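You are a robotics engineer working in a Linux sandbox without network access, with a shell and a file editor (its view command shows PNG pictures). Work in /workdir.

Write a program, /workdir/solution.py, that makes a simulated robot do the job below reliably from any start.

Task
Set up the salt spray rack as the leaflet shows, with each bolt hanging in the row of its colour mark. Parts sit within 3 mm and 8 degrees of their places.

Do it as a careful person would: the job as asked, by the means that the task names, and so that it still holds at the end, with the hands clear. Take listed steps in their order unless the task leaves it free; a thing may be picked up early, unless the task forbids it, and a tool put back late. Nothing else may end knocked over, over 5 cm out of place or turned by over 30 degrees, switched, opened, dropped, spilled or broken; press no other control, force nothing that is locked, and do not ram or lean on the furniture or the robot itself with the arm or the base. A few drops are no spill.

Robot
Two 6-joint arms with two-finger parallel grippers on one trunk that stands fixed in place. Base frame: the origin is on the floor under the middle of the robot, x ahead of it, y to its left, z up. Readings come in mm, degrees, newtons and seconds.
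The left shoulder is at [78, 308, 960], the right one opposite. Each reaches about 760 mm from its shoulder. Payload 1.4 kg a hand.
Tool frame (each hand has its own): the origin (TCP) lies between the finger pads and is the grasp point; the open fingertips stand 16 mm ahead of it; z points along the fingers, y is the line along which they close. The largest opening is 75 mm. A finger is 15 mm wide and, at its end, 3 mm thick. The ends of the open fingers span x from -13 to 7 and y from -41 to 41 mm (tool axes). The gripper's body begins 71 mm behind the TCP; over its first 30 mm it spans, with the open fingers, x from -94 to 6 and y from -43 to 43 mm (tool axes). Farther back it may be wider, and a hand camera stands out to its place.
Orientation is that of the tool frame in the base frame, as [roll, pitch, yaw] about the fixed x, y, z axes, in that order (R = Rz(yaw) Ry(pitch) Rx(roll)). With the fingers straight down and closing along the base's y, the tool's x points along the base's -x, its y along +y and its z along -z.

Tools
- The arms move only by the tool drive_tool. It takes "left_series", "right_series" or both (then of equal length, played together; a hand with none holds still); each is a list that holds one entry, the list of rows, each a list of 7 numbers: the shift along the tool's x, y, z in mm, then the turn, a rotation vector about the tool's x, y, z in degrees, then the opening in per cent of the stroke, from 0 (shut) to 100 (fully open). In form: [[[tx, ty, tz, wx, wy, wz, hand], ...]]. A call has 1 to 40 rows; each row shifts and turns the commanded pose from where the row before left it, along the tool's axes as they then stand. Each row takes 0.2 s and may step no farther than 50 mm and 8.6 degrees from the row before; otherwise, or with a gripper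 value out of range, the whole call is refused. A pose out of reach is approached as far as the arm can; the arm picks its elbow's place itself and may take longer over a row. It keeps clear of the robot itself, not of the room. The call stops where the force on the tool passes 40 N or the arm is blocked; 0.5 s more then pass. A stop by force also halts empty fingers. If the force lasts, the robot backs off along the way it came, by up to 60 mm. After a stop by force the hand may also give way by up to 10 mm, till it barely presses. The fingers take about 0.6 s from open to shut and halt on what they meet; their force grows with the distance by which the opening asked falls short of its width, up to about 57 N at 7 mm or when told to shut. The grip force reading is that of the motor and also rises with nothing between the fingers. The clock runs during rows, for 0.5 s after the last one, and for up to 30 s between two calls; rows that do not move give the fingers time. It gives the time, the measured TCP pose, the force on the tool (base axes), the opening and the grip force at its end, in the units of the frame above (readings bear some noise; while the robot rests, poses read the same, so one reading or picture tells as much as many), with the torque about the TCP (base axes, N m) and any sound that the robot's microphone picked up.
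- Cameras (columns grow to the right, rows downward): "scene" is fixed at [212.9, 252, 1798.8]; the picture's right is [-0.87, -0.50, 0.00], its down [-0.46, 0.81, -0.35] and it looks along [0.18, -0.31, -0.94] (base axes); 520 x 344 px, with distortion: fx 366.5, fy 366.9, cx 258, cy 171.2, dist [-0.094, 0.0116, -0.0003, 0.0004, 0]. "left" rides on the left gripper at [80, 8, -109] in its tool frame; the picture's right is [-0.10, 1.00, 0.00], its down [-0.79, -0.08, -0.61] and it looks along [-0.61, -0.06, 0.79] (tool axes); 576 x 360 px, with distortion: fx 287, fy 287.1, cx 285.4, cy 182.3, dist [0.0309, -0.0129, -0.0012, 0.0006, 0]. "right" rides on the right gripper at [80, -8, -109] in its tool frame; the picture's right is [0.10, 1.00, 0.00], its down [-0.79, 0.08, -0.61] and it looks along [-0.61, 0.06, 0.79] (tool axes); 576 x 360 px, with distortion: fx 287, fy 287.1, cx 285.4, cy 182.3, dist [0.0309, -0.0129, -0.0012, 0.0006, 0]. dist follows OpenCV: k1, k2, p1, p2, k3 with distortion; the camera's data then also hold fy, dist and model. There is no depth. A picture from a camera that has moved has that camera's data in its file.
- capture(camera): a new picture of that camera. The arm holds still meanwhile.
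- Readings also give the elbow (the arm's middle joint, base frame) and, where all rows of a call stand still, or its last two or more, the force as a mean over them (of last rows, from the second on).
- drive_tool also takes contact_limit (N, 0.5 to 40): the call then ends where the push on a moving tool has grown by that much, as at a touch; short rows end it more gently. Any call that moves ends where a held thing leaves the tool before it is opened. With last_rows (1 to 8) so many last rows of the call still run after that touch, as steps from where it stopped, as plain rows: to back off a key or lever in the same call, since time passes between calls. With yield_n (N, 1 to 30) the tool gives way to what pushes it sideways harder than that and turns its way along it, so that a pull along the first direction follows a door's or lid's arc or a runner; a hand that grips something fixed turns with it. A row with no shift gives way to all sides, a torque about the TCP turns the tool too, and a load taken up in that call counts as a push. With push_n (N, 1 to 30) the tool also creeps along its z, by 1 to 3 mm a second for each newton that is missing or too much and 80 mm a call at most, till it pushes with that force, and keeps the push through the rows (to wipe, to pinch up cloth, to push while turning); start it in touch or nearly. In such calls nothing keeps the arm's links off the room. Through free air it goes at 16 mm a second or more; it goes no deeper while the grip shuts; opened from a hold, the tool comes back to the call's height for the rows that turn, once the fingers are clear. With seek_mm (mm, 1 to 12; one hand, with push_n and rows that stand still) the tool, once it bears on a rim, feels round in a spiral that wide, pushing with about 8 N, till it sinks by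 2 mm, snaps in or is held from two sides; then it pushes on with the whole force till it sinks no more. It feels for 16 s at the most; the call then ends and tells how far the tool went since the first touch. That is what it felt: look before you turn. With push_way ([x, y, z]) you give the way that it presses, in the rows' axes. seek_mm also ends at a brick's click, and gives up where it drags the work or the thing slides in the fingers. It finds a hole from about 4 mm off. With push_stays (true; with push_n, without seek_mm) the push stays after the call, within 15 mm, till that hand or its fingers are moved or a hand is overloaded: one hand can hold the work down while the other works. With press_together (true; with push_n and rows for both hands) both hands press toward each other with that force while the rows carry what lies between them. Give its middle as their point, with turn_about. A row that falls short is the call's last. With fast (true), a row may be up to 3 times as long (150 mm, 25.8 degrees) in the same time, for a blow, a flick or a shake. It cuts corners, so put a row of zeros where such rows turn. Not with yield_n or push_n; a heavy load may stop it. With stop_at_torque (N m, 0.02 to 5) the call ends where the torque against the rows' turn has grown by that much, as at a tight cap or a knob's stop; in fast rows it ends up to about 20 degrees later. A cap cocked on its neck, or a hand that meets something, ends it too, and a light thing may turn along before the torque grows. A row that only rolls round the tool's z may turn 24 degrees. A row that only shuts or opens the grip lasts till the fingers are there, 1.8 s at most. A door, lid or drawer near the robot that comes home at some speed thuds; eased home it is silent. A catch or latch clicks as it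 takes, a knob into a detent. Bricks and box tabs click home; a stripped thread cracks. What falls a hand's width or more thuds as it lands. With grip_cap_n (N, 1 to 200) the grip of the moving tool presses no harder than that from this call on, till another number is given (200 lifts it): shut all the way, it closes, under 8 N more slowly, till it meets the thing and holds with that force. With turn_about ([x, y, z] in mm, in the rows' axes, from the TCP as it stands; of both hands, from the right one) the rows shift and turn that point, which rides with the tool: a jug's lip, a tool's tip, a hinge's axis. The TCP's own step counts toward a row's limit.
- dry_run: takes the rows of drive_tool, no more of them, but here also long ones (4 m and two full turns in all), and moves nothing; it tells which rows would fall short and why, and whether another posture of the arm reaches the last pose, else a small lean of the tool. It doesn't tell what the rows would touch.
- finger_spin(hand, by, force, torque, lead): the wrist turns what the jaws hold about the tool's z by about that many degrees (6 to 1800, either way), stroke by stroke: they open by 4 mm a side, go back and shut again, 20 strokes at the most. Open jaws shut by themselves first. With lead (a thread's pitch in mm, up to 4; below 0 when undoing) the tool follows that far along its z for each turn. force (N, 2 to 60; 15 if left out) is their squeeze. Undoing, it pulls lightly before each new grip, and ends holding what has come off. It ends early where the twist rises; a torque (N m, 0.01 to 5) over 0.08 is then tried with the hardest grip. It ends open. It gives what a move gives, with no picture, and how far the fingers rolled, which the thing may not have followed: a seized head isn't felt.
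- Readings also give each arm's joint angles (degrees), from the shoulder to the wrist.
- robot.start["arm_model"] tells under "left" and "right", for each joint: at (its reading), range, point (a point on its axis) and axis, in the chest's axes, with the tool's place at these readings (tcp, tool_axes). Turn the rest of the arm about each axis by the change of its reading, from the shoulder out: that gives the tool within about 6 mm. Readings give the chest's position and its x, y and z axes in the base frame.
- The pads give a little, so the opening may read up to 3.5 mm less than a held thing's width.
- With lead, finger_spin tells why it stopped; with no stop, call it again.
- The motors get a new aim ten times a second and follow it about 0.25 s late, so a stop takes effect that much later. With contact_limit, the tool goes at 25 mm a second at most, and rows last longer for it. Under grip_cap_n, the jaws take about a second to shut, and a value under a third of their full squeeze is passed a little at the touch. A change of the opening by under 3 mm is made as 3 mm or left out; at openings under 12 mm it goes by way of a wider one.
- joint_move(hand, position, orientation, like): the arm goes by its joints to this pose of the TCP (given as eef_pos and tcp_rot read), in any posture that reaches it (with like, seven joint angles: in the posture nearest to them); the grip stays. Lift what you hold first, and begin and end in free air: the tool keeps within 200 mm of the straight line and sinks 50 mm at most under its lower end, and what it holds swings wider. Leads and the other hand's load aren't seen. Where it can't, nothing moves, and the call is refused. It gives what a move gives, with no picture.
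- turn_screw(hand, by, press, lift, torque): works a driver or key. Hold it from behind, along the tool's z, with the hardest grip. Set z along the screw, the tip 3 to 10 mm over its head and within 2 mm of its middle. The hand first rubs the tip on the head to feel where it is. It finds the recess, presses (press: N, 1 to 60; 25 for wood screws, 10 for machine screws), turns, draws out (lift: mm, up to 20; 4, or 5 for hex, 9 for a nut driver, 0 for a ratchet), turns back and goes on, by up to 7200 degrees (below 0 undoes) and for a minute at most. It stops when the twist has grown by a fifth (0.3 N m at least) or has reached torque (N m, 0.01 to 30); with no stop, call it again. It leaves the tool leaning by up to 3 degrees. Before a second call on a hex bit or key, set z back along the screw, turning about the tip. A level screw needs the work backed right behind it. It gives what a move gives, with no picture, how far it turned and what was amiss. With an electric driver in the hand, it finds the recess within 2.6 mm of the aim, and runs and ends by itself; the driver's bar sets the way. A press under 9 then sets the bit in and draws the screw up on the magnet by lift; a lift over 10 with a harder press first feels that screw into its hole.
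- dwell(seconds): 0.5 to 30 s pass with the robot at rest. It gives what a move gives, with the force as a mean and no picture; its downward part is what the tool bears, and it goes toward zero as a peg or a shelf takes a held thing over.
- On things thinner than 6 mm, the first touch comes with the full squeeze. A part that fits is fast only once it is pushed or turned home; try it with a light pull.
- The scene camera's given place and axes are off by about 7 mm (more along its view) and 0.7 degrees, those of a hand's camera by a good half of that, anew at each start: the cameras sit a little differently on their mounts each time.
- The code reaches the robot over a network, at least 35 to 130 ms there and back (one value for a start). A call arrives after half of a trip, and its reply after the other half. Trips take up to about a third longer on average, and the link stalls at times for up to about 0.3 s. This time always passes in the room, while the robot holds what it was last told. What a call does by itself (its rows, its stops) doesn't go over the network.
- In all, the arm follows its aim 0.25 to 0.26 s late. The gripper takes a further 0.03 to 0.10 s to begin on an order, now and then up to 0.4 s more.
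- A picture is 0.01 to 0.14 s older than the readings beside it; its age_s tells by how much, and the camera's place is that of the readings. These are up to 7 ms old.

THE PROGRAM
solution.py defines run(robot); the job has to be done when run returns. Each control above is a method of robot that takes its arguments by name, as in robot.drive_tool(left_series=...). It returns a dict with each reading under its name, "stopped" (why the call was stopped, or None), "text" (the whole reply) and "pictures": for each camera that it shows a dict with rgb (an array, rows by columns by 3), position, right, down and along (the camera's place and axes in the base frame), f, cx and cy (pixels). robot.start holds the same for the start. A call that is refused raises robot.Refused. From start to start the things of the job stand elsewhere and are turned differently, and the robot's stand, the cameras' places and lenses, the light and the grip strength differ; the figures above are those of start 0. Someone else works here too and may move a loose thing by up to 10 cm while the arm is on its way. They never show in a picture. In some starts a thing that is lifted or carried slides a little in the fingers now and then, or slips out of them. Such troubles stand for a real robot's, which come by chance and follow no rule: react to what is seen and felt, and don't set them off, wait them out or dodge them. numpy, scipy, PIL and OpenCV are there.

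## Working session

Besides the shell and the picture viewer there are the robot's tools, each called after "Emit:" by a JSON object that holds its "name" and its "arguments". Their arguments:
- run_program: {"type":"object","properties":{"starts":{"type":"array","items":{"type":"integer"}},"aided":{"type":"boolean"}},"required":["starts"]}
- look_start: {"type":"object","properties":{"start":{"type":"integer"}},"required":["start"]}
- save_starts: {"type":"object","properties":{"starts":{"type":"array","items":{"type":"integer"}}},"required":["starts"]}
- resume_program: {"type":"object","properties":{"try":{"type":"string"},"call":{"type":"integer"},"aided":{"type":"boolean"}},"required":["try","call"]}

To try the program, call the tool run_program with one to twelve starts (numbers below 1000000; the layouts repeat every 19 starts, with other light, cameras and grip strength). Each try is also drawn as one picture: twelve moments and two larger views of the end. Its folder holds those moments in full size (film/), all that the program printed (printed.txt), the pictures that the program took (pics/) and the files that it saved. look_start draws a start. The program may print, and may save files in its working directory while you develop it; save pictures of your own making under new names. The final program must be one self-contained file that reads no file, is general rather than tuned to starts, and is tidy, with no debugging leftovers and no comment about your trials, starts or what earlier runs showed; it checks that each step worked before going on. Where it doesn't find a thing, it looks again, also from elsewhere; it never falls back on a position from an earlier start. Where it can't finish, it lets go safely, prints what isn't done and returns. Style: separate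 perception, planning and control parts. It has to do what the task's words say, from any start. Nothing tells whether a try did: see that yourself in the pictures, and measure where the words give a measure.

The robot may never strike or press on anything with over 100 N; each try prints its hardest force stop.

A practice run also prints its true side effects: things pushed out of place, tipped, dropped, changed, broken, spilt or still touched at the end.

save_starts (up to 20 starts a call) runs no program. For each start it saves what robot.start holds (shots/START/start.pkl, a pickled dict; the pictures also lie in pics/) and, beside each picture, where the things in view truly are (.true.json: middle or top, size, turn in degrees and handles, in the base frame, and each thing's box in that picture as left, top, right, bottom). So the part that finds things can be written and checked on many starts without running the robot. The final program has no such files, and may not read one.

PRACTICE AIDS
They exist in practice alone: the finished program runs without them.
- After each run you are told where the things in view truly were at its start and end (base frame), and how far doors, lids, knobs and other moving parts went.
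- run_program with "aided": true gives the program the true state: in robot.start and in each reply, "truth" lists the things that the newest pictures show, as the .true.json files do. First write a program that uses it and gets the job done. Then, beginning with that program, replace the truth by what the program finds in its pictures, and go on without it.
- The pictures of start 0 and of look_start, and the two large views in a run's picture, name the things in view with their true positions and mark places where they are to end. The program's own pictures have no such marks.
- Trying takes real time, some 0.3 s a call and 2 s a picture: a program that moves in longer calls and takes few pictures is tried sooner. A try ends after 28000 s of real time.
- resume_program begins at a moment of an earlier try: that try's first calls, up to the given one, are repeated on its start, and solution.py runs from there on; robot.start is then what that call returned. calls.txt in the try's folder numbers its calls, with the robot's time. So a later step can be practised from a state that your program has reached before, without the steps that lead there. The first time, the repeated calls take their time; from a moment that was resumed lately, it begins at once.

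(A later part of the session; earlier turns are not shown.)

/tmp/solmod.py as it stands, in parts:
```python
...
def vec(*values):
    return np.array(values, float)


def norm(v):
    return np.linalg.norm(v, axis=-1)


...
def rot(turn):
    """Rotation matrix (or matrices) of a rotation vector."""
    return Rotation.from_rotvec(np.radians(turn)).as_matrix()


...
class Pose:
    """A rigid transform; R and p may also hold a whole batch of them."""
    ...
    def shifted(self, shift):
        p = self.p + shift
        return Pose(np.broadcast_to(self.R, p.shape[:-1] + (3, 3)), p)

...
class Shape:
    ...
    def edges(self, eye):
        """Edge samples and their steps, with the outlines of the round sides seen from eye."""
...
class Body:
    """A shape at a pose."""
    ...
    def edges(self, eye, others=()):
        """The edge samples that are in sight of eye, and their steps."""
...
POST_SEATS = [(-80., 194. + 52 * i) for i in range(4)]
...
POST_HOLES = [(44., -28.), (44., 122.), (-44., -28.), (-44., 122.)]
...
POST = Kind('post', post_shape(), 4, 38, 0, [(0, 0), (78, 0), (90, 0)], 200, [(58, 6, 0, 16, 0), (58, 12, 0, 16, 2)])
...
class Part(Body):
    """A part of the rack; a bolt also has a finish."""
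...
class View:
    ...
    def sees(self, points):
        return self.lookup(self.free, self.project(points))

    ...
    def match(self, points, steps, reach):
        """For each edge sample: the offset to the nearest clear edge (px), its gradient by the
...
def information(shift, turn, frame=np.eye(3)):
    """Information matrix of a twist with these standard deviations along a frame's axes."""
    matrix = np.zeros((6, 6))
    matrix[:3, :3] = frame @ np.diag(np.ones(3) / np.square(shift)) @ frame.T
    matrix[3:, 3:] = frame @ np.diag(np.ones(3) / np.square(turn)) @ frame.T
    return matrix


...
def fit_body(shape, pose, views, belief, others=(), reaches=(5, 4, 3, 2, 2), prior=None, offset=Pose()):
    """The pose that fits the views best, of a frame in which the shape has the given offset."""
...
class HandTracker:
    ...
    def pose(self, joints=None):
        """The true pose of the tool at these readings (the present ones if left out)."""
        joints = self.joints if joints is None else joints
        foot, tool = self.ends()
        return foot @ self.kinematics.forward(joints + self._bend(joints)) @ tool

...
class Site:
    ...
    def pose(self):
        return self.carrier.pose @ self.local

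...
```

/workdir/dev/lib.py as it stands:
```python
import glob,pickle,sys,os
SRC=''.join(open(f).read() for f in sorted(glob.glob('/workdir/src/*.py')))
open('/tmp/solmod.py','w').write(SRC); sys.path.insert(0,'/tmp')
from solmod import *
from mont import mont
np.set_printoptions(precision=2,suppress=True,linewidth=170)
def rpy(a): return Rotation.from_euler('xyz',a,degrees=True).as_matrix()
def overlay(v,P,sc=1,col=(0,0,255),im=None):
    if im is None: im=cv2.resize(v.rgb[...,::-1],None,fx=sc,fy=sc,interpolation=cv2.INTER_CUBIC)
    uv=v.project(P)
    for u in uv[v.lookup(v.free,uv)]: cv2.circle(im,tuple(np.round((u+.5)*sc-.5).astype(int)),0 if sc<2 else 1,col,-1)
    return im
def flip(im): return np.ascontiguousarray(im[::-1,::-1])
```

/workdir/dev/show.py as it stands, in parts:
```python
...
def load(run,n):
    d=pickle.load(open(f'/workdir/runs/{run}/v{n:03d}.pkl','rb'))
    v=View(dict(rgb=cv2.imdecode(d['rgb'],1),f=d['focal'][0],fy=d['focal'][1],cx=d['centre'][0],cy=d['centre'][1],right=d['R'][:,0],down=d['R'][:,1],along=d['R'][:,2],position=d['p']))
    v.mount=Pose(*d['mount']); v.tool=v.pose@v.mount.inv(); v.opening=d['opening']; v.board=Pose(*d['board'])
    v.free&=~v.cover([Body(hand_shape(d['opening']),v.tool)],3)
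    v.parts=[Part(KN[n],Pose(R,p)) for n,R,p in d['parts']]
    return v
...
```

View /workdir/start0/pics/000_scene.png

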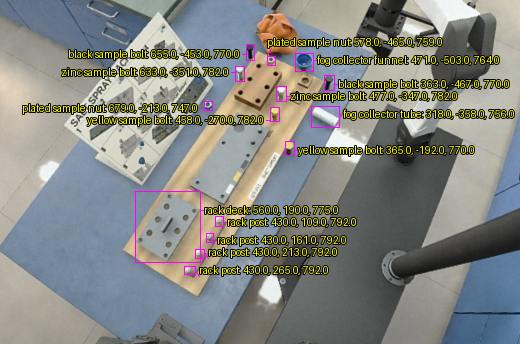

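```bash
cd /workdir; ls runs; ls runs/009_start1 | head -20; ls runs/009_start1/film; sed -n 1,200p runs/009_start1/printed.txt | cut -c1-200
```

```text
002_start14
003_start0
004_start0
005_start0
006_start19
006_start22
006_start25
006_start33
007_start22
008_start22
008_start3
009_start1
009_start2
010_start1
010_start2
calls.txt
film
film.png
pics
printed.txt
solution.py
v001.pkl
v002.pkl
v003.pkl
v004.pkl
v005.pkl
v006.pkl
v007.pkl
v008.pkl
v009.pkl
v010.pkl
v011.pkl
v012.pkl
v013.pkl
v014.pkl
00_0s.png
01_49s.png
02_120s.png
03_202s.png
04_293s.png
05_457s.png
06_637s.png
07_932s.png
08_1089s.png
09_1340s.png
10_1566s.png
11_1852s.png
    look 1 l t 15.7 0.62 733 [-5.37 28.81 -5.06  1.4   2.64  1.52]
    look 2 l t 19.3 0.66 588 [-0.96  1.7   0.46  0.57 -0.77 -0.5 ]
    look 3 l t 22.0 0.63 877 [-1.01  0.5  -2.82  0.28  0.03  0.02]
    look 4 l t 24.7 0.65 401 [-1.73 -3.55  4.74 -0.51 -0.48 -0.29]
    look 5 r t 32.6 0.64 1011 [-4.64 24.05  0.37  0.84 -1.8  -0.1 ]
    look 6 r t 35.7 0.61 881 [-0.34 -1.29  0.33 -0.51  0.06 -0.09]
    look 7 r t 38.3 0.6 949 [-1.19  3.3  -0.92  0.39  0.    0.04]
    look 8 r t 41.0 0.57 876 [ 0.9   1.41 -0.92  0.21  0.04  0.14]
    look 9 r t 43.2 0.62 841 [-0.7  -0.12  0.94 -0.   -0.14  0.01]
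    look 10 r t 45.9 0.61 710 [ 0.39  2.99  1.77 -0.31  0.02  0.05]
    look 11 r t 48.7 0.69 464 [ 0.76  1.46 -0.29  0.43  0.18  0.06]
    look 12 r t 51.7 0.66 548 [ 0.19 -1.16 -0.45 -0.09 -0.16 -0.11]
    refit post 0.54 372 [ 0.09  0.24 -0.49 -0.17 -0.09 -0.  ]
    refit post 0.52 340 [ 0.01  0.24 -0.44 -0.06 -0.   -0.01]
    refit post 0.48 263 [ 0.07  0.29 -0.43 -0.03 -0.01 -0.01]
    refit post 0.53 150 [ 0.21 -0.   -0.19  0.02 -0.12  0.  ]
    refit deck 0.6 1850 [ 0.66  0.15 -0.44 -0.05 -0.12 -0.07]
  found nut None [ 510.87 -436.04  759.  ] [ 0. -0.  1.]
  found nut None [ 352.04 -162.97  747.  ] [ 0. -0.  1.]
  found bolt black [ 476.93 -263.97  788.  ] [-0. -0.  1.]
  found bolt black [ 407.99 -181.14  788.  ] [ 0. -0.  1.]
  found bolt yellow [ 462.7  -470.81  776.  ] [ 0. -0.  1.]
  found bolt yellow [ 690.36 -300.3   776.  ] [0. 0. 1.]
  found bolt zinc [ 675.88 -202.65  776.  ] [-0. -0.  1.]
  found bolt zinc [ 348.47 -280.66  776.  ] [ 0. -0.  1.]
  found tube None [ 348.87 -215.45  782.5 ] [-0.  0.  1.]
  found funnel None [ 385.58 -451.64  780.  ] [-0.  0.  1.]
STEP a nut (-35.0, -74.0, 768.0)
  hop 1.9 direct 1.9 arm -1 [ 7.   11.    0.   23.99  0.  ] 0 goal
  hop 9.8 direct 9.8 arm -1 [ 7.   11.    0.   23.99  0.  ] -5 goal
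    look 13 r t 84.6 0.65 172 [-1.04 -0.09 -0.03  0.02 -0.08 -0.06]
    refit nut 0.55 72 [ 0.34 -0.05 -0.08 -0.03  0.16 -0.33]
    reach [ 1.47 -0.9   5.4  -0.38 -0.46  0.05]
    reach [ 3.08 -0.98  4.3  -0.51 -0.85  0.14]
    reach [ 0.    0.07  4.13 -0.14 -0.01 -0.04]
    reach [-1.02  0.87 -2.63 -0.02  0.15  0.26]
    at grip [-1.92  1.17 -0.86] [-0.04  0.17  0.  ]
    reach [ 5.74 -2.38 10.89 -0.46 -1.04  0.08]
    reach [-3.82  1.13 -6.24  0.22  0.75  0.  ]
    reach [-1.3  -0.1  -2.42  0.16  0.44 -0.  ]
    at grip [ 4.67 -3.71  8.41] [-0.88 -1.09  0.  ]
    reach [ 2.83 -1.2   0.21 -0.28 -0.51  0.08]
    reach [-2.17  0.71 -2.73  0.12  0.56  0.1 ]
    reach [-1.39  0.34 -2.06  0.28  0.36 -0.  ]
    at grip [ 1.14 -0.16  1.79] [-0.05 -0.55 -0.  ]
    reach [-0.11  0.19  2.7   0.14 -0.13 -0.01]
    at grip [ 0.72 -1.18  2.86] [-0.29 -0.5  -0.01]
    gripped 23.2 45.3
    look 14 r t 105.3 0.66 156 [-0.55  0.49 -1.14  0.07  0.22 -0.01]
    inspect 0.41 0.32 49 [-2.3  -0.15 -0.09  0.01 -0.81  0.06] [ 0.69  0.06 -0.64 -0.17  6.16 -0.57]
    reach [ 0.07 -0.57  2.58 -0.02 -0.27 -0.1 ]
    look 15 r t 106.7 0.66 156 [-0.09 -0.31 -0.63 -0.02 -0.02 -0.09]
    inspect 0.58 0.6 47 [-0.18  0.05 -0.13 -0.   -0.45 -0.02] [-0.33  0.09 -0.46 -0.11 -2.06 -0.22]
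    reach [ 0.24  0.02 -1.99  0.22  0.05  0.12]
    look 16 r t 114.0 0.68 531 [-0.   -1.07 -2.54 -0.15  0.03 -0.03]
    inspect 0.44 0.51 47 [-0.09 -0.06 -0.11 -0.02 -0.42  0.01] [ 0.6  -0.13 -1.72  0.   -2.19  0.22]
    refit base 0.69 324 [-0.14  0.15 -0.08 -0.01  0.01  0.01]
    hover [ 0.32 -2.53 26.01 -0.42 -2.5  -0.05]
    peck 0 [ 1.88 -1.54 17.6  -0.19 -0.52 -0.24] lead [0. 0. 0. 0. 0. 0.] [-0.9, 1.0, 3.6]
    look 17 r t 117.1 0.68 495 [ 0.94 -0.33  1.15 -0.01 -0.23 -0.01]
    inspect 0.45 0.46 47 [ 0.03  0.05  0.05  0.01  0.07 -0.01] [-0.23  0.08  0.48  0.01  0.19 -0.01]
      seen [ 2.86 -1.82 18.7  -0.21 -0.69 -0.24]
    peck 1 [ 0.74 -0.78 16.37  0.19 -0.09 -0.22] lead [-1.43  0.91  0.    0.06  0.21  0.12] [-6.0, -1.7, 2.9]
    look 18 r t 120.1 0.68 494 [ 0.14  0.29  0.01  0.01 -0.05  0.06]
    inspect 0.49 0.5 47 [0.02 0.01 0.05 0.01 0.12 0.01] [-0.3   0.02  0.6  -0.02  0.44  0.03]
      seen [ 0.88 -0.48 16.33  0.19 -0.02 -0.17]
    down 0.0 [-0.22  0.02  1.04  0.2  -0.38 -0.08] [-0.9, 0.3, 2.4]
    look 19 r t 124.8 0.68 571 [-0.35  1.02 -1.56  0.09  0.02  0.11]
    refit nut 0.59 61 [-0.61 -0.23 -0.33  0.36 -0.06  0.46]
    placed [0.75 0.58]
STEP a nut (-35.0, -119.0, 768.0)
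  hop 9.4 direct 9.4 arm -1 [ 7.   11.    0.   23.99  0.  ] -5 goal
    look 20 r t 131.3 0.75 257 [-0.22 -2.13  0.01 -0.5   0.13 -0.13]
    refit nut 0.55 69 [-0.19 -0.18 -0.07 -0.14  0.2   1.3 ]
    reach [ 0.83  0.88  0.57  0.31 -0.12 -0.02]
    at grip [0.55 1.28 0.63] [ 0.25  0.17 -0.28]
    gripped 23.2 42.9
    look 21 r t 135.9 0.71 146 [-0.22 -0.52  0.11 -0.13  0.06  0.07]
    inspect 0.41 0.43 48 [-0.25 -0.12 -0.01 -0.19 -0.24  0.05] [-1.15 -0.12  1.18 -0.17 -0.97  0.07]
    reach [-0.19 -0.46  2.19 -0.01  0.17 -0.11]
    look 22 r t 137.3 0.75 172 [-0.06 -0.43  0.18 -0.03  0.11 -0.04]
    inspect 0.52 0.56 48 [-0.1  -0.02 -0.   -0.02 -0.2  -0.01] [-0.98  0.05  1.   -0.12 -1.23 -0.18]
    reach [ 3.58  1.14  6.21  0.17 -0.7  -0.02]
    reach [ 0.62  0.84  1.01  0.15 -0.2  -0.02]
    look 23 r t 146.9 0.69 450 [ 0.72  0.06 -0.82 -0.02 -0.13  0.09]
    inspect 0.46 0.49 48 [-0.05 -0.02  0.03 -0.02 -0.07 -0.02] [-0.89  0.1   1.08 -0.07 -0.32 -0.47]
    refit base 0.69 263 [-0.08  0.06 -0.03  0.    0.01 -0.04]
    hover [ 2.21 -0.01 26.22  0.15 -0.58  0.13]
    peck 0 [-0.48 -0.59 16.24 -0.04 -0.08 -0.25] lead [0. 0. 0. 0. 0. 0.] [1.2, 0.3, 1.9]
    look 24 r t 149.5 0.69 411 [ 0.18  0.39  0.31  0.04 -0.08  0.02]
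    inspect 0.49 0.53 48 [-0.05 -0.    0.04 -0.03 -0.09 -0.03] [-0.98  0.11  1.14 -0.2  -0.91 -0.37]
      seen [-0.23 -0.19 16.51  0.03 -0.24 -0.2 ]
    peck 1 [ 1.18  0.1  18.11  0.02 -0.34  0.08] lead [ 0.11  0.1   0.   -0.01  0.07  0.1 ] [-1.3, 0.2, 1.1]
    look 25 r t 152.7 0.69 415 [ 0.05  0.09 -0.03  0.03 -0.01 -0.06]
    inspect 0.49 0.52 48 [-0.03  0.    0.04 -0.02 -0.04 -0.03] [-0.71  0.06  0.87 -0.1  -0.53 -0.33]
      seen [ 1.26  0.21 18.05  0.07 -0.4   0.04]
    peck 2 [ 0.54 -0.1  18.56  0.07 -0.39  0.04] lead [-0.51 -0.01  0.   -0.03  0.19  0.08] [0.6, -0.6, 2.3]
    look 26 r t 155.7 0.69 417 [ 0.2   0.13  0.15  0.02 -0.04  0.01]
    inspect 0.49 0.51 48 [-0.04 -0.03  0.03 -0.02 -0.04 -0.03] [-0.72  0.07  0.88 -0.11 -0.49 -0.38]
      seen [ 0.78  0.01 18.67  0.11 -0.47  0.08]
    peck 3 [ 0.48 -0.25 17.01  0.01  0.13 -0.01] lead [-0.91 -0.01  0.   -0.06  0.33  0.04] [-3.0, -0.5, 1.4]
    look 27 r t 158.7 0.69 412 [-0.08  0.21  0.01 -0.   -0.01  0.09]
    inspect 0.49 0.53 48 [-0.03 -0.01  0.04 -0.02 -0.08 -0.03] [-0.87  0.11  1.05 -0.19 -0.78 -0.37]
      seen [ 0.44 -0.06 16.97  0.04  0.04  0.11]
    peck 4 [-0.16  0.28 17.61  0.05 -0.14 -0.36] lead [-1.13  0.02  0.   -0.07  0.32 -0.01] [0.0, -0.6, 1.5]
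    look 28 r t 161.9 0.69 413 [ 0.11 -0.11  0.01  0.   -0.02 -0.01]
    inspect 0.5 0.54 48 [-0.03  0.    0.04 -0.02 -0.05 -0.03] [-0.81  0.09  1.01 -0.19 -0.62 -0.36]
      seen [-0.02  0.17 17.58  0.07 -0.22 -0.34]
    peck 5 [ 0.69  0.63 17.59  0.17 -0.07  0.3 ] lead [-1.12 -0.07  0.   -0.09  0.38  0.15] [0.8, 0.4, 1.3]
    look 29 r t 164.9 0.68 413 [ 0.39 -0.5  -0.11 -0.12 -0.06 -0.08]
    inspect 0.48 0.52 48 [-0.03  0.02  0.03 -0.01 -0.06 -0.03] [-0.75  0.14  0.91 -0.09 -0.62 -0.37]
      seen [ 1.13  0.12 17.44  0.07 -0.19  0.25]
    peck 6 [ 0.68  0.47 17.34  0.09 -0.08 -0.19] lead [-1.68 -0.13  0.   -0.12  0.44  0.03] [2.1, -0.1, 1.5]
    look 30 r t 168.0 0.68 412 [ 0.01 -0.17 -0.18 -0.06  0.02 -0.02]
    inspect 0.51 0.54 48 [-0.04 -0.03  0.04 -0.03 -0.02 -0.01] [-0.73  0.05  0.92 -0.21 -0.39 -0.26]
      seen [ 0.71  0.25 17.13  0.06 -0.08 -0.2 ]
    peck 7 [ 0.72 -0.39 17.8  -0.25  0.12 -0.03] lead [-2.03 -0.25  0.   -0.13  0.47  0.13] [-0.2, -0.5, 1.3]
    look 31 r t 171.2 0.69 411 [-0.2  -0.04 -0.05  0.02  0.04 -0.02]
    inspect 0.49 0.52 48 [-0.05  0.02  0.03 -0.03 -0.06 -0.03] [-0.89  0.2   1.03 -0.24 -0.73 -0.36]
      seen [ 0.56 -0.4  17.72 -0.2   0.09 -0.02]
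    peck 8 [ 1.27  0.33 17.43 -0.02 -0.13  0.26] lead [-2.31 -0.06  0.   -0.07  0.44  0.14] [0.2, 0.2, 2.0]
    look 32 r t 174.2 0.69 413 [ 0.17 -0.31  0.3  -0.04 -0.04 -0.02]
    inspect 0.48 0.51 48 [-0.02  0.04  0.04 -0.01 -0.05 -0.04] [-0.62  0.13  0.77 -0.1  -0.49 -0.38]
      seen [ 1.46  0.04 17.69 -0.05 -0.22  0.28]
    peck 9 [-1.08 -0.02 15.82 -0.11  0.58 -0.34] lead [-3.05 -0.08  0.   -0.06  0.5  -0.  ] [-3.1, -1.6, 0.5]
    down 0.0 [ 0.07  0.55  3.83 -0.03 -0.08 -0.12] [-0.3, -0.1, 0.7]
    down 0.0 [-1.77 -0.29 -0.32 -0.13  0.41 -0.  ] [-5.5, -2.1, 1.8]
    look 33 r t 183.9 0.7 517 [ 0.41  1.    0.29  0.12 -0.18  0.23]
    refit nut 0.55 54 [-1.27 -0.09 -0.41  0.16  0.01  0.06]
    placed [1.33 0.17]
STEP a post (44.0, -28.0, 758.0)
  hop 0.9 direct 0.9 arm -1 [58.  6.  0. 16.  0.] 20 goal
  hop 1.6 direct 1.6 arm -1 [58.  6.  0. 16.  0.] 30 goal
  hop 2.4 direct 2.4 arm 1 [58.  6.  0. 16.  0.] 40 goal
  hop 2.4 direct 2.4 arm 1 [58.  6.  0. 16.  0.] 40 goal
    look 34 r t 188.9 0.62 364 [ 1.25  0.52 -0.58 -0.23 -0.24 -0.01]
    refit post 0.57 70 [-0.07 -0.41  0.03  0.14  0.06 -0.  ]
    reach [-1.01  0.37 -0.82  0.18  0.52 -0.03]
    at grip [ 3.85 -0.58  1.73] [ 0.01 -0.73 -0.07]
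    reach [ 1.13  2.38  6.65  0.74 -0.46  0.02]
    reach [ 0.51  1.    2.15  0.32 -0.3   0.05]
    at grip [1.85 0.69 5.66] [ 0.03 -0.7   0.04]
    reach [ 1.92  3.4   7.72  0.94 -0.82  0.1 ]
    reach [-0.98 -1.93 -3.96 -0.51  0.52  0.05]
    reach [-0.49 -0.85 -5.3  -0.24  0.35 -0.15]
    reach [-1.49 -1.35 -4.26 -0.43  0.56 -0.01]
    at grip [-2.81  0.29 -3.47] [-0.02 -0.01 -0.04]
    reach [ 0.73  1.96  2.87  0.51 -0.4   0.  ]
    reach [-0.43  0.63  2.6   0.04 -0.19  0.13]
    at grip [3.57 1.57 2.31] [-0.06 -0.7   0.26]
  trouble: the fingers do not get round the post
STEP a post (44.0, -28.0, 758.0)
    look 35 r t 214.4 0.63 227 [ 0.04 -0.46 -0.28  0.05 -0.01  0.02]
    look 36 r t 217.1 0.71 342 [ 0.71  0.31 -1.23  0.23  0.05  0.  ]
    look 37 r t 219.4 0.67 316 [ 0.67 -0.72  1.39 -0.03 -0.16 -0.1 ]
    look 38 r t 222.7 0.58 228 [-0.38 -0.49 -0.11  0.11  0.06  0.  ]
    look 39 r t 224.8 0.65 362 [-0.05  0.58  0.11  0.12  0.    0.04]
    look 40 r t 229.4 0.61 207 [-0.02  0.6  -0.13  0.13  0.03  0.02]
    look 41 r t 231.8 0.62 196 [-0.26 -0.74  0.52 -0.1   0.08 -0.04]
    look 42 r t 235.1 0.65 239 [ 0.17 -0.67  0.51 -0.05 -0.06 -0.08]
    look 43 r t 237.2 0.67 268 [-0.17  0.68 -0.39  0.13  0.12  0.06]
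    look 44 r t 240.3 0.63 879 [-1.49  0.09 -0.18  0.12  0.21 -0.01]
    look 45 l t 249.0 0.62 289 [-1.88  2.76  0.66  0.17 -0.16  0.17]
    look 46 l t 251.6 0.6 777 [ 0.15  0.27 -0.46 -0.03  0.12  0.21]
    look 47 l t 254.1 0.63 920 [-0.24  0.45  0.4  -0.01  0.13 -0.03]
    look 48 l t 256.3 0.69 519 [-0.26  0.2  -0.32  0.07  0.07 -0.1 ]
    look 49 l t 259.2 0.65 558 [ 3.65 -0.31 -0.73  0.09 -0.36 -0.14]
STEP a post (44.0, -28.0, 758.0)
  hop 1.6 direct 1.6 arm -1 [58.  6.  0. 16.  0.] 30 goal
  hop 2.4 direct 2.4 arm 1 [58.  6.  0. 16.  0.] 40 goal
  hop 2.4 direct 2.4 arm 1 [58.  6.  0. 16.  0.] 40 goal
    look 50 r t 270.5 0.62 249 [ 2.05  0.25  0.74  0.05 -0.21 -0.02]
    refit post 0.53 69 [-0.03  0.18  0.01 -0.04  0.09 -0.01]
    reach [ 0.11  1.68 -0.81  0.07  0.04 -0.07]
    at grip [ 1.92 -0.61 -0.78] [ 0.02 -0.24  0.25]
    reach [-2.1  -1.03  8.35  0.25 -0.2   0.09]
    reach [ 0.41  1.07  1.07 -0.08  0.02  0.04]
    at grip [2.61 0.92 7.15] [ 0.01 -0.31 -0.2 ]
    reach [ 0.27  0.54  4.05  0.16 -0.19 -0.02]
    reach [-0.11  1.1  -0.91  0.16 -0.21 -0.02]
    at grip [7.7  0.15 5.43] [ 0.01 -1.04  0.07]
    reach [-0.   -0.61  0.1   0.03 -0.06 -0.12]
    at grip [ 7.7  -1.05  6.97] [-0.19 -1.62  0.06]
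  trouble: the fingers do not get round the post
STEP a post (44.0, -28.0, 758.0)
    look 51 l t 296.4 0.55 344 [-0.37 -0.2   0.28  0.01 -0.02  0.11]
    look 52 l t 298.4 0.6 209 [ 0.7  -0.09  0.12 -0.02 -0.13  0.12]
    look 53 l t 301.5 0.61 879 [ 0.01 -0.39 -0.3  -0.18  0.11  0.13]
    look 54 l t 305.3 0.6 322 [ 0.51 -0.29 -0.75 -0.13  0.01 -0.17]
    look 55 l t 307.8 0.66 510 [-0.87 -0.03 -0.59  0.17  0.14 -0.15]
STEP a post (44.0, -28.0, 758.0)
  hop 2.4 direct 2.4 arm 1 [58.  6.  0. 16.  0.] 40 goal
  hop 2.4 direct 2.4 arm 1 [58.  6.  0. 16.  0.] 40 goal
    look 56 l t 314.1 0.57 590 [ 0.08  0.    1.04 -0.07 -0.11 -0.01]
    refit post 0.61 68 [ 1.2  -0.14  0.07 -0.03  0.1  -0.  ]
    reach [ 1.41 -2.14  2.32 -0.12 -0.12 -0.27]
    reach [ 0.51  0.13 -0.    0.12 -0.08  0.12]
    at grip [-0.63  1.28  0.38] [0.26 0.15 0.09]
    gripped 14.8 56.8
    look 57 l t 319.9 0.5 535 [ 0.25  0.22  0.35 -0.07 -0.05  0.15]
```

```bash
cd /workdir; grep -E "STEP|peck|hover|placed|trouble|down|seen" runs/009_start1/printed.txt | sed -n 38,110p | cut -c1-150; cat dev/ex7.py; tail -5 runs/009_start1/calls.txt | cut -c1-200
```

```text
STEP a post (44.0, -28.0, 758.0)
STEP a post (44.0, -28.0, 758.0)
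    hover [-1.99  2.65 10.3   0.37  0.68  0.23]
    peck 0 [ 1.13  0.39  6.51 -0.11 -0.15 -0.28] lead [0. 0. 0. 0. 0. 0.] [-4.0, 5.0, 1.4]
      seen [ 0.73  0.1   6.49 -0.04  0.02 -0.31]
    down 0.0 [ 0.69 -1.91  0.92 -0.55 -0.36 -0.08] [7.4, -5.4, 2.0]
    placed [0.84 0.77]
STEP a post (44.0, 122.0, 758.0)
    hover [-0.84 -0.08 14.48 -0.08  0.31 -0.3 ]
    peck 0 [ 0.85 -0.99  1.3  -0.26  0.    0.19] lead [0. 0. 0. 0. 0. 0.] [7.2, -3.0, 0.3]
    down 0.0 [ 1.12 -0.9  -0.19 -0.12 -0.07  0.13] [6.8, -3.5, 0.2]
    placed [0.88 0.22]
STEP a post (-44.0, -28.0, 758.0)
STEP a post (-44.0, -28.0, 758.0)
STEP a post (-44.0, -28.0, 758.0)
STEP a post (-44.0, -28.0, 758.0)
STEP a post (-44.0, -28.0, 758.0)
STEP a post (-44.0, -28.0, 758.0)
STEP a post (-44.0, -28.0, 758.0)
STEP a post (-44.0, -28.0, 758.0)
STEP a post (-44.0, -28.0, 758.0)
    hover [-3.3   1.86 11.9   0.74  0.59  0.25]
    peck 0 [-0.4  -4.11 11.02 -0.57 -0.32 -0.17] lead [0. 0. 0. 0. 0. 0.] [7.5, -8.7, 3.5]
      seen [ 0.31 -3.79 12.11 -0.61 -0.52 -0.1 ]
    peck 1 [-0.09  0.43  3.34 -0.11 -0.24 -0.23] lead [-0.16  1.9   0.    0.18  0.16  0.05] [9.2, -9.2, 3.7]
    down 0.0 [-0.1   0.4   2.85 -0.11 -0.19 -0.18] [5.9, -6.9, 4.1]
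    down 0.0 [ 0.11  0.67  2.13 -0.03 -0.12 -0.08] [5.3, -6.0, 5.4]
    down 0.0 [-0.88  0.01  2.05 -0.35 -0.41 -0.2 ] [2.8, -2.7, 5.7]
    placed [0.93 0.95]
STEP a post (-44.0, 122.0, 758.0)
STEP a post (-44.0, 122.0, 758.0)
STEP a post (-44.0, 122.0, 758.0)
STEP a post (-44.0, 122.0, 758.0)
STEP a post (-44.0, 122.0, 758.0)
STEP a post (-44.0, 122.0, 758.0)
STEP a post (-44.0, 122.0, 758.0)
STEP a post (-44.0, 122.0, 758.0)
STEP a post (-44.0, 122.0, 758.0)
STEP a post (-44.0, 122.0, 758.0)
STEP a post (-44.0, 122.0, 758.0)
STEP a post (-44.0, 122.0, 758.0)
STEP a post (-44.0, 122.0, 758.0)
STEP a post (-44.0, 122.0, 758.0)
  trouble: the post is not where it was
STEP a post (-44.0, 122.0, 758.0)
STEP a post (-44.0, 122.0, 758.0)
STEP a post (-44.0, 122.0, 758.0)
STEP a post (-44.0, 122.0, 758.0)
STEP a post (-44.0, 122.0, 758.0)
STEP a post (-44.0, 122.0, 758.0)
STEP a post (-44.0, 122.0, 758.0)
STEP a post (-44.0, 122.0, 758.0)
STEP a post (-44.0, 122.0, 758.0)

def run(robot):
    rng = np.random.default_rng(0)
    log = []
    for name, postures in (('right', ((280, 960, 0), (400, 930, 0), (500, 900, 15), (600, 900, 35))), ('left', ((350, 930, 0), (540, 900, 20)))):
        arm = Arm(robot, name); K = arm.kinematics
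        for reach, z, tilt in postures:
            head = 35 * arm.side
            goal = Pose(tool_turn(head, tilt), K.foot * [1, 1, 0] + rot([0, 0, head]) @ vec(reach, 0, z))
            q0 = K.inverse(goal); print(name, q0)
            arm.travel([arm.joints, q0], 0)
            r = robot.joint_move(hand=name, position=[float(v) for v in goal.p], orientation=[float(v) for v in Rotation.from_matrix(goal.R).as_euler('xyz', degrees=True)], like=arm.reply[name + '_joint angles'])
            arm._read(r); arm.command = q0; print('  after joint_move', arm.joints - q0, r['time_s'])
            log.append((name, q0, None, arm.joints, r[name + '_joint angles'], r['time_s']))
            for i in range(70):
                size = np.exp(rng.uniform(np.log(.4), np.log(5), 6)) * vec(.7, 1, 1, 1, 1, 1)
                sign = np.where(rng.uniform(-3, 3, 6) > arm.command - q0, 1, -1)
                step = size * sign * (rng.uniform(size=6) < .8)
                n = rng.choice([1, 2, 3, 5])
                cmds = np.vstack([np.linspace(arm.command, arm.command + step, n + 1)[1:], arm.command + step])
                arm.play(cmds)
                log.append((name, q0, cmds, arm.joints, arm.reply[name + '_joint angles'], arm.reply['time_s']))
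    pickle.dump(log, open('ex.pkl', 'wb'))
1084 1839.7 s drive_tool
1085 1839.8 s capture
1086 1845.2 s drive_tool
1087 1845.3 s capture
1088 1851.6 s drive_tool
```

```bash
cd /workdir; cat dev/j3.py dev/j4.py; ls runs/010_start1; grep -E "STEP|peck|hover|placed|trouble|down|seen" runs/009_start2/printed.txt | sed -n 1,70p | cut -c1-150
```

```text
from lib import *
log=pickle.load(open('../runs/010_start1/ex.pkl','rb'))
for b in (3,):
    L=log[b*71:(b+1)*71]; K=Kinematics(1 if L[0][0]=='left' else -1)
    q=np.array([l[3] for l in L]); c=np.array([L[0][1]]+[l[2][-1] for l in L[1:]]); qr=np.array([np.delete(l[4],2) for l in L])
    for i in range(1,45):
        e=K.forward(q[i]).twist_to(K.forward(c[i])); R=rot([0,0,35*K.side])
        print(i,len(L[i][2])-1,'step',(c[i]-c[i-1])[1:4],'moved',(qr[i]-qr[i-1])[1:4],'err',(c[i]-qr[i])[1:4],'cart',e[:3]@R,(e[3:]@R)[1].round(2), 'dt',round(L[i][5]-L[i-1][5],1))
from lib import *
for blocks in ((0,4),(1,),(2,),(3,5)):
  X=[];Y=[]
  for s in (1,2):
    log=pickle.load(open(f'../runs/010_start{s}/ex.pkl','rb'))
    for b in blocks:
        L=log[b*71:(b+1)*71]; K=Kinematics(1 if L[0][0]=='left' else -1); R=rot([0,0,35*K.side])
        q=np.array([(l[3]+np.delete(l[4],2))/2 for l in L]); c=np.array([L[0][1]]+[l[2][-1] for l in L[1:]])
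        def span(j): return norm(K.links(j)[2]-K.foot-20*unit((K.links(j)[2]-K.foot)*[1,1,0]))
        sc=np.array([span(j) for j in c]); sq=np.array([span(j) for j in q])
        e=sc-sq
        for i in range(3,71):
            d=c[i]-c[i-1]; m=q[i]-q[i-1]; tw=K.forward(c[i-1]).twist_to(K.forward(c[i])); n=len(L[i][2])-1
            X.append([1,e[i-1],e[i-2],np.tanh(m[2]/.4),np.tanh(m[1]/.4),sc[i]-sc[i-1],d[1],d[3],d[0],d[4],d[5],abs(d[0]),abs(d[4]),d[1]/n,d[2]/n,d[0]**2,(tw[:3]@tw[:3])/1000]); Y.append(e[i])
  X=np.array(X);Y=np.array(Y); w=np.linalg.lstsq(X,Y,rcond=None)[0]; r=Y-X@w
  se=np.sqrt(np.diag(np.linalg.inv(X.T@X)))*r.std()
  print(blocks,'sd',Y.std().round(2),'res',r.std().round(2)); print(' w',w); print(' t',(w/se).round(0))
calls.txt
ex.pkl
film
film.png
pics
printed.txt
solution.py
STEP a nut (-35.0, -74.0, 768.0)
STEP a nut (-35.0, -74.0, 768.0)
    hover [ 0.4  -1.11 26.49 -0.34 -0.38  0.02]
    peck 0 [-0.58 -0.74 12.34 -0.16  0.14 -0.09] lead [0. 0. 0. 0. 0. 0.] [0.8, 0.7, 1.8]
    down 0.0 [-0.49 -0.8   0.97 -0.07  0.45 -0.2 ] [-0.9, 0.4, 4.0]
    placed [0.38 1.1 ]
STEP a nut (-35.0, -119.0, 768.0)
    hover [-0.16 -0.47 27.18  0.28  3.56  0.58]
    peck 0 [-1.08  2.03 11.78  0.11 -0.   -0.16] lead [0. 0. 0. 0. 0. 0.] [-0.8, -1.0, 1.9]
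    down 0.0 [-0.93  2.18  0.4   0.   -0.01  0.21] [-0.9, -0.2, 3.0]
    placed [1.46 1.44]
STEP a post (44.0, -28.0, 758.0)
    hover [-0.76 -2.05 16.84 -0.01 -0.55 -0.01]
    peck 0 [ 2.72  0.7  12.72  0.02 -0.63 -0.12] lead [0. 0. 0. 0. 0. 0.] [6.7, 1.4, 7.0]
      seen [ 2.7  -0.01 13.05  0.02 -0.65 -0.17]
    peck 1 [ 2.07  0.43 12.97  0.3  -0.55 -0.01] lead [-1.35  0.01  0.   -0.01  0.2   0.09] [4.2, 2.3, 6.6]
      seen [ 1.87  0.72 13.09  0.34 -0.57  0.  ]
    peck 2 [-0.99  0.17  9.22 -0.02  0.14  0.1 ] lead [-2.28 -0.35  0.   -0.11  0.37  0.09] [0.8, -0.6, 3.0]
      seen [ 0.15 -0.42  9.04  0.04 -0.4   0.06]
    peck 3 [-0.21 -0.12 10.9  -0.02  0.1   0.04] lead [-2.36 -0.14  0.   -0.12  0.49  0.06] [1.4, 0.5, 3.4]
      seen [-0.09 -0.35 10.74  0.01  0.03  0.05]
    peck 4 [-0.05 -0.57 10.72 -0.36 -0.1   0.21] lead [-2.31  0.03  0.   -0.12  0.48  0.04] [-1.7, -2.3, 3.7]
      seen [-0.12 -0.29 10.87 -0.28 -0.12  0.21]
    peck 5 [-0.35  0.45  8.78 -0.25 -0.21 -0.14] lead [-2.25  0.18  0.   -0.04  0.51 -0.07] [0.1, 0.2, 2.5]
      seen [ 0.18 -0.49  8.85 -0.29 -0.33 -0.21]
    peck 6 [-0.24  0.32 10.8  -0.24  0.11  0.15] lead [-2.34  0.42  0.    0.05  0.61  0.04] [3.1, 0.7, 3.6]
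      seen [-0.08 -0.34 10.66 -0.28  0.19  0.04]
    peck 7 [-0.8  -0.23  5.71 -0.11  0.04 -0.06] lead [-2.3   0.59  0.    0.13  0.55  0.01] [-0.3, 0.4, 1.8]
    down 0.0 [-0.34 -0.21  3.73 -0.04 -0.14  0.05] [-0.9, 0.1, 2.9]
    down 0.0 [-0.15 -0.31  3.52 -0.07 -0.05 -0.05] [3.0, 0.6, 4.8]
    down 0.0 [ 0.03 -0.3   3.44 -0.01 -0.23 -0.05] [6.2, 2.2, 6.6]
    placed [0.82 0.35]
STEP a post (44.0, 122.0, 758.0)
  trouble: the post is not where it was
STEP a post (44.0, 122.0, 758.0)
STEP a post (44.0, 122.0, 758.0)
    hover [-0.06  1.65 16.58  0.11 -0.13  0.  ]
    peck 0 [ 0.1  -0.81  1.85  0.17  0.34  0.19] lead [0. 0. 0. 0. 0. 0.] [-0.1, -0.2, 1.2]
    down 0.0 [ 0.84 -0.51 -0.4   0.11  0.19  0.07] [5.0, -4.7, -0.4]
  trouble: the post does not show where it was set down
STEP a post (44.0, 122.0, 758.0)
STEP a post (44.0, 122.0, 758.0)
    hover [ 5.9   3.53 21.72  1.07 -1.09 -0.14]
    peck 0 [ 5.09  4.49  9.15  0.77 -0.82  0.04] lead [0. 0. 0. 0. 0. 0.] [-4.3, -3.1, 2.8]
      seen [ 5.59  4.02  9.73  0.81 -0.85 -0.1 ]
    peck 1 [ 2.01  0.38  8.12  0.27 -0.4  -0.06] lead [-2.   -2.    0.   -0.24  0.26  0.05] [5.0, 2.1, 3.5]
      seen [ 0.94  0.38  8.01  0.04  0.03 -0.1 ]
    peck 2 [ 2.88  1.83  9.64  0.56 -0.69  0.12] lead [-2.47 -2.19  0.   -0.26  0.25  0.1 ] [4.6, 3.2, 5.2]
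      seen [ 3.21  1.92 10.1   0.7  -0.98  0.09]
    peck 3 [ 2.46  0.85  8.95  0.51 -0.51  0.01] lead [-4.07 -3.15  0.   -0.47  0.54  0.06] [1.9, 1.8, 3.4]
      seen [ 2.32  1.05  8.99  0.58 -0.69  0.04]
    peck 4 [-0.34  0.77  3.11  0.1  -0.19  0.05] lead [-5.23 -3.68  0.   -0.64  0.75  0.04] [-4.0, -3.5, 1.2]
    down 0.0 [ 0.31  0.65  2.61  0.24 -0.2   0.07] [-2.0, -0.9, 1.2]
    down 0.0 [ 0.68  0.43  0.4   0.17 -0.26  0.06] [3.7, 3.3, 4.8]
    placed [0.7  0.38]
STEP a post (-44.0, -28.0, 758.0)
STEP a post (-44.0, -28.0, 758.0)
STEP a post (-44.0, -28.0, 758.0)
    hover [ 0.96 -2.75  9.4  -4.01 -1.71  0.64]
  trouble: a place is out of reach
```

```bash
cd /workdir/dev; cat > v1.py <<'E'
from show import *
import solmod
rng=np.random.default_rng(0)
def shares(v,shape,pose,screens):
    fit=fit_body(shape,pose,[v],information((2,2,.5),(1.5,1.5,5)),screens)
    pts,st=Body(shape,fit.pose).edges(v.pose.p,screens)
    if len(pts)<5: return None
    off,g,w,full=v.match(pts,st,2)
    c=w/np.maximum(full,1e-9); above=4*c/(1-c); near=np.exp(-off**2/1.5)
    out=[fit.visible,fit.share]
    for k in (2,1,.5): out.append((full*near*above/(above+k)).sum()/(full.sum()+3))
    return out
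res={}
for run,ns in (('009_start1',list(range(1,70,2))),('009_start2',list(range(1,50,2)))):
    for n in ns:
        v=load(run,n); fx=[Body(s(),v.board) for s in (board_shape,base_shape)]
        for p in v.parts:
            if not v.sees(p.middle) or norm(p.middle-v.tool.p)<30 or norm(p.middle-v.pose.p)>330: continue
            sc=fx+[o for o in v.parts if o is not p]
            r=shares(v,p.shape,p.pose,sc)
            if r and r[0]>25: res.setdefault((p.kind.name,'true'),[]).append(r+[n])
            for _ in range(1):
                d=rot([0,0,rng.uniform(0,360)])@vec(rng.uniform(35,60),0,0); q=Part(p.kind,p.pose.shifted(d))
                if v.sees(q.middle) and min(norm((o.middle-q.middle)[:2]) for o in v.parts)>25:
                    r=shares(v,q.shape,q.pose,sc)
                    if r and r[0]>25: res.setdefault((p.kind.name,'false'),[]).append(r+[n])
        for x,y,z in [(x,y,758) for x,y in POST_HOLES]+[(x,y,754) for x,y in POST_SEATS]:
            q=Part(POST,v.board@Pose(None,(x,y,z)))
            if n<34 and z==758 and v.sees(q.middle) and norm(q.middle-v.pose.p)<330:
                r=shares(v,q.shape,q.pose,fx+v.parts)
                if r and r[0]>25: res.setdefault(('post','empty'),[]).append(r+[n])
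for k in sorted(res):
    a=np.array(res[k]); print(k,len(a))
    for pc in ((0,5,25,50) if k[1]=='true' else (50,90,100)): print('   ',pc,np.percentile(a[:,1:5],pc,axis=0))
E
time python v1.py
```

```text
('bolt', 'false') 29
    50 [0.05 0.06 0.07 0.08]
    90 [0.16 0.19 0.21 0.22]
    100 [0.22 0.24 0.25 0.25]
('bolt', 'true') 35
    0 [0.35 0.41 0.44 0.46]
    5 [0.41 0.48 0.52 0.55]
    25 [0.5  0.55 0.57 0.59]
    50 [0.54 0.61 0.64 0.66]
('deck', 'false') 3
    50 [0.09 0.11 0.12 0.13]
    90 [0.09 0.11 0.12 0.14]
    100 [0.09 0.11 0.12 0.14]
('deck', 'true') 3
    0 [0.61 0.67 0.7  0.73]
    5 [0.61 0.67 0.71 0.73]
    25 [0.62 0.68 0.72 0.75]
    50 [0.62 0.69 0.74 0.77]
('funnel', 'false') 2
    50 [0.05 0.06 0.07 0.07]
    90 [0.07 0.07 0.08 0.09]
    100 [0.07 0.08 0.09 0.09]
('funnel', 'true') 2
    0 [0.71 0.78 0.83 0.85]
    5 [0.71 0.78 0.83 0.85]
    25 [0.72 0.79 0.83 0.85]
    50 [0.73 0.8  0.84 0.86]
('nut', 'false') 13
    50 [0.04 0.05 0.06 0.07]
    90 [0.08 0.08 0.1  0.12]
    100 [0.1  0.12 0.13 0.13]
('nut', 'true') 16
    0 [0.49 0.54 0.58 0.61]
    5 [0.51 0.57 0.6  0.63]
    25 [0.53 0.59 0.63 0.65]
    50 [0.56 0.62 0.66 0.69]
('post', 'empty') 25
    50 [0.07 0.07 0.08 0.08]
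    90 [0.13 0.15 0.16 0.17]
    100 [0.14 0.16 0.18 0.19]
('post', 'false') 25
    50 [0.06 0.07 0.09 0.11]
    90 [0.14 0.17 0.19 0.21]
    100 [0.25 0.28 0.3  0.31]
('post', 'true') 35
    0 [0.26 0.33 0.39 0.43]
    5 [0.35 0.44 0.5  0.54]
    25 [0.45 0.54 0.6  0.64]
    50 [0.5  0.57 0.64 0.68]
('tube', 'false') 1
    50 [0. 0. 0. 0.]
    90 [0. 0. 0. 0.]
    100 [0. 0. 0. 0.]
('tube', 'true') 1
    0 [0.75 0.8  0.83 0.84]
    5 [0.75 0.8  0.83 0.84]
    25 [0.75 0.8  0.83 0.84]
    50 [0.75 0.8  0.83 0.84]
real	0m6.994s
user	0m6.643s
sys	0m0.432s
```

```bash
cd /workdir; ls shots/3 shots/3/* | head; python - <<'E'
import json,glob
f=glob.glob('/workdir/shots/3/**/*scene*.true.json',recursive=True)[0]
d=json.load(open(f))
for t in (d if isinstance(d,list) else d.get('things',d)): print(t)
E
cat dev/t1.py dev/s3.py dev/surv.py
```

```text
shots/3/start.pkl

shots/3:
pics
start.pkl

shots/3/pics:
000_left.json
000_left.png
000_left.true.json
{'name': 'plated sample nut', 'centre': [310.0, -444.0, 752.0], 'size': [24.0, 28.0, 14.0], 'yaw': -88.0, 'tilt': 90, 'foot_top_z': [734.0, 770.0], 'box': [329, 103, 336, 112]}
{'name': 'plated sample nut', 'centre': [608.0, -412.0, 752.0], 'size': [24.0, 28.0, 14.0], 'yaw': -83.0, 'tilt': 90, 'foot_top_z': [734.0, 770.0], 'box': [244, 74, 251, 83]}
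{'name': 'rack post', 'centre': [380.0, 265.0, 792.0], 'size': [16.0, 16.0, 76.0], 'yaw': -90.0, 'tilt': 0, 'foot_top_z': [754.0, 830.0], 'box': [191, 295, 201, 302]}
{'name': 'rack post', 'centre': [380.0, 213.0, 792.0], 'size': [16.0, 16.0, 76.0], 'yaw': -90.0, 'tilt': 0, 'foot_top_z': [754.0, 830.0], 'box': [202, 277, 211, 284]}
{'name': 'rack post', 'centre': [380.0, 161.0, 792.0], 'size': [16.0, 16.0, 76.0], 'yaw': -90.0, 'tilt': 0, 'foot_top_z': [754.0, 830.0], 'box': [213, 259, 221, 267]}
{'name': 'rack post', 'centre': [380.0, 109.0, 792.0], 'size': [16.0, 16.0, 76.0], 'yaw': -90.0, 'tilt': 0, 'foot_top_z': [754.0, 830.0], 'box': [223, 240, 231, 250]}
{'name': 'rack deck', 'centre': [510.0, 190.0, 775.0], 'size': [174.0, 112.0, 30.0], 'yaw': -90.0, 'tilt': 0, 'foot_top_z': [760.0, 790.0], 'box': [137, 214, 206, 289]}
{'name': 'zinc sample bolt', 'centre': [495.0, -453.0, 782.0], 'size': [24.0, 28.0, 60.0], 'yaw': 8.0, 'tilt': 0, 'foot_top_z': [752.0, 812.0], 'box': [280, 68, 289, 85]}
{'name': 'zinc sample bolt', 'centre': [371.0, -194.0, 782.0], 'size': [24.0, 28.0, 60.0], 'yaw': 92.0, 'tilt': 0, 'foot_top_z': [752.0, 812.0]}
{'name': 'yellow sample bolt', 'centre': [445.0, -392.0, 782.0], 'size': [24.0, 28.0, 60.0], 'yaw': -168.0, 'tilt': 0, 'foot_top_z': [752.0, 812.0]}
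{'name': 'yellow sample bolt', 'centre': [277.0, -479.0, 750.0], 'size': [24.0, 28.0, 60.0], 'yaw': 86.0, 'tilt': 85, 'foot_top_z': [730.0, 771.0], 'box': [336, 98, 356, 111]}
{'name': 'black sample bolt', 'centre': [314.0, -261.0, 750.0], 'size': [24.0, 28.0, 60.0], 'yaw': 163.0, 'tilt': 85, 'foot_top_z': [730.0, 771.0], 'box': [299, 143, 317, 161]}
{'name': 'black sample bolt', 'centre': [625.0, -467.0, 770.0], 'size': [24.0, 28.0, 60.0], 'yaw': -25.0, 'tilt': 0, 'foot_top_z': [740.0, 800.0], 'box': [247, 53, 255, 68]}
{'name': 'fog collector tube', 'centre': [431.0, -316.0, 794.0], 'size': [31.0, 31.0, 85.0], 'yaw': 38.0, 'tilt': 0, 'foot_top_z': [752.0, 837.0], 'box': [276, 104, 289, 126]}
{'name': 'fog collector funnel', 'centre': [604.0, -273.0, 764.0], 'size': [56.0, 56.0, 48.0], 'yaw': 133.0, 'tilt': 0, 'foot_top_z': [740.0, 788.0], 'box': [218, 97, 236, 115]}
{'name': 'salt spray rack base', 'centre': [460.0, -85.0, 770.0], 'size': [280.0, 120.0, 36.0], 'yaw': -90.0, 'tilt': 0, 'foot_top_z': [752.0, 788.0], 'box': [195, 131, 248, 228]}
from surv import *
board,fx,views,truth,W,shots=load('runs/006_start33')
world=World(board); t=time.time(); world.leaflet=find_leaflet(views,board); world.cloth=find_cloth(views,board,fx); world.parts=[Part(globals()[k.upper()],Pose(R,p)) for k,R,p in pickle.load(open('/tmp/p33.pkl','rb'))]
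tr=[HandTracker(Kinematics(s)) for s in (1,-1)]
for k in tr: k.follow(k.kinematics.inverse(Pose(tool_turn(0,5),(300,430*k.kinematics.side,990))),np.zeros(6))
deck=Part(DECK,board@Pose(None,(0,DECK_Y,DECK_Z)))
for p in world.parts:
    site={NUT:Site(world.base,Pose(None,(*PINS[0],768)),20,6),POST:Site(world.base,Pose(None,(44,-28,758)),10),DECK:Site(world.base,Pose(None,(0,DECK_Y,DECK_Z)),10),BOLT:Site(deck,Pose(None,(34,45,-42)),50,8),TUBE:Site(world.base,Pose(None,(*SOCKET,758)),10),FUNNEL:Site(world.base,Pose(None,(*SOCKET,834)),9)}[p.kind]
    t=time.time(); print(p.kind.name,p.middle,p.pose.axis); h=plan_hop(world,[tr[p.kind not in (POST,DECK)]],p,site); print('     ',h and h.cost,round(time.time()-t,1))
v=views[0]; v.pose=Pose(rot([-30.6,-27.7,81.1]),(80,-8,-109)); t=time.time()
tg=board(grid(-220,200,-520,-40,0,30).reshape(-1,3)); tg[:,2]=20-world.relief(*world.parts).gap(tg); tg=tg[tg[:,2]<810]
q=plan_views(world,tr[1],v,tg,12,np.random.default_rng(0)); print(len(tg),time.time()-t,np.array([tr[1].pose(x).p for x in q]))
from surv import *
def tk(t): return {'nut':NUT,'bolt':BOLT,'tube':TUBE,'funnel':FUNNEL,'post':POST,'deck':DECK}.get(t['name'].split()[-1])
MID={'nut':7,'bolt':30,'tube':42.5,'funnel':24,'post':38,'deck':15}
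for s in sys.argv[1:]:
    board,fx,views,truth,W,shots=load(s)
    t0=time.time(); leaf=find_leaflet(views,board); cloth=find_cloth(views,board,fx)
    known=[Part(POST,board@Pose(None,(x,y,754))) for x,y in POST_SEATS]+[Part(DECK,board@Pose(None,DECK_SEAT))]
    parts,doubts=find_parts(views,[NUT]*2+[BOLT]*6+[TUBE,FUNNEL],fx+known,[leaf,cloth],Relief(fx+[leaf]))
    print(s,len(parts),len(doubts),round(time.time()-t0))
    for p in parts:
        k=p.kind; c=p.pose(vec(0,0,MID[k.name])); t=min((t for t in truth if tk(t) is k),key=lambda t:norm(W(vec(*t['centre']))-c)); e=c-W(vec(*t['centre']))
        if norm(e)>1.5 or k in(BOLT,TUBE): print('  ',t['name'],e.round(1),round(angle(p.pose.axis,UP)),t['tilt'],tone(views,p,board,fx+parts) if k is BOLT else p.pose.axis)
    print([tone(views,Body(Shape().box(MARK_X-7,MARK_X+7,DECK_Y+r-15,DECK_Y+r+15,767.9,768),board),board,fx+parts) for r in ROWS])
from lib import *
import time
def load(s,verbose=False):
    bp,shots=pickle.load(open(s+'/ex.pkl','rb'))
    board=find_board(View(shots[0]['pic']))
    K=Kinematics(-1); tr=HandTracker(K); cam=HandCamera(tr)
    rd=lambda x:Pose(rpy(x['reply']['right_tcp_rot']),x['reply']['right_eef_pos'])
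    cam.calibrate([(x['pic'],x['reply']['right_opening']) for x in shots[1:5]],rd(shots[1]))
    fx=[Body(f(),board) for f in (table_shape,board_shape,base_shape)]
    views=[]
    for x in shots[1:]:
        t=time.time(); tr.follow(K.inverse(rd(x)),x['lean']); pr=tr.pose()
        v,ok=cam.locate(x['pic'],x['reply']['right_opening'],fx,[])
        if not ok: print('lost'); continue
        if verbose: print(round(v.fit.share,2),round(v.fit.visible),pr.twist_to(v.fit.pose),tr.pose().twist_to(v.fit.pose),round(time.time()-t,2))
        views.append(v)
    if verbose: print(cam.mount.p,tr.state)
    truth={}
    for x in shots:
        for t in x['truth']: truth[(t['name'],tuple(t['centre']))]=t
    truth=list(truth.values())
    tb=[t for t in truth if t['name'].endswith('base') or t['name'].endswith('board')][0]['centre']
    W=board@Pose(None,(-tb[0],-tb[1],0))
    return board,fx,views,truth,W,shots
if __name__=='__main__':
    for s in sys.argv[1:]:
        board,fx,views,truth,W,shots=load(s,True)
    mont([flip(overlay(v,visible_edges(v,fx)[0])) for v in views[:9]],'v/a.png',3,1)
```

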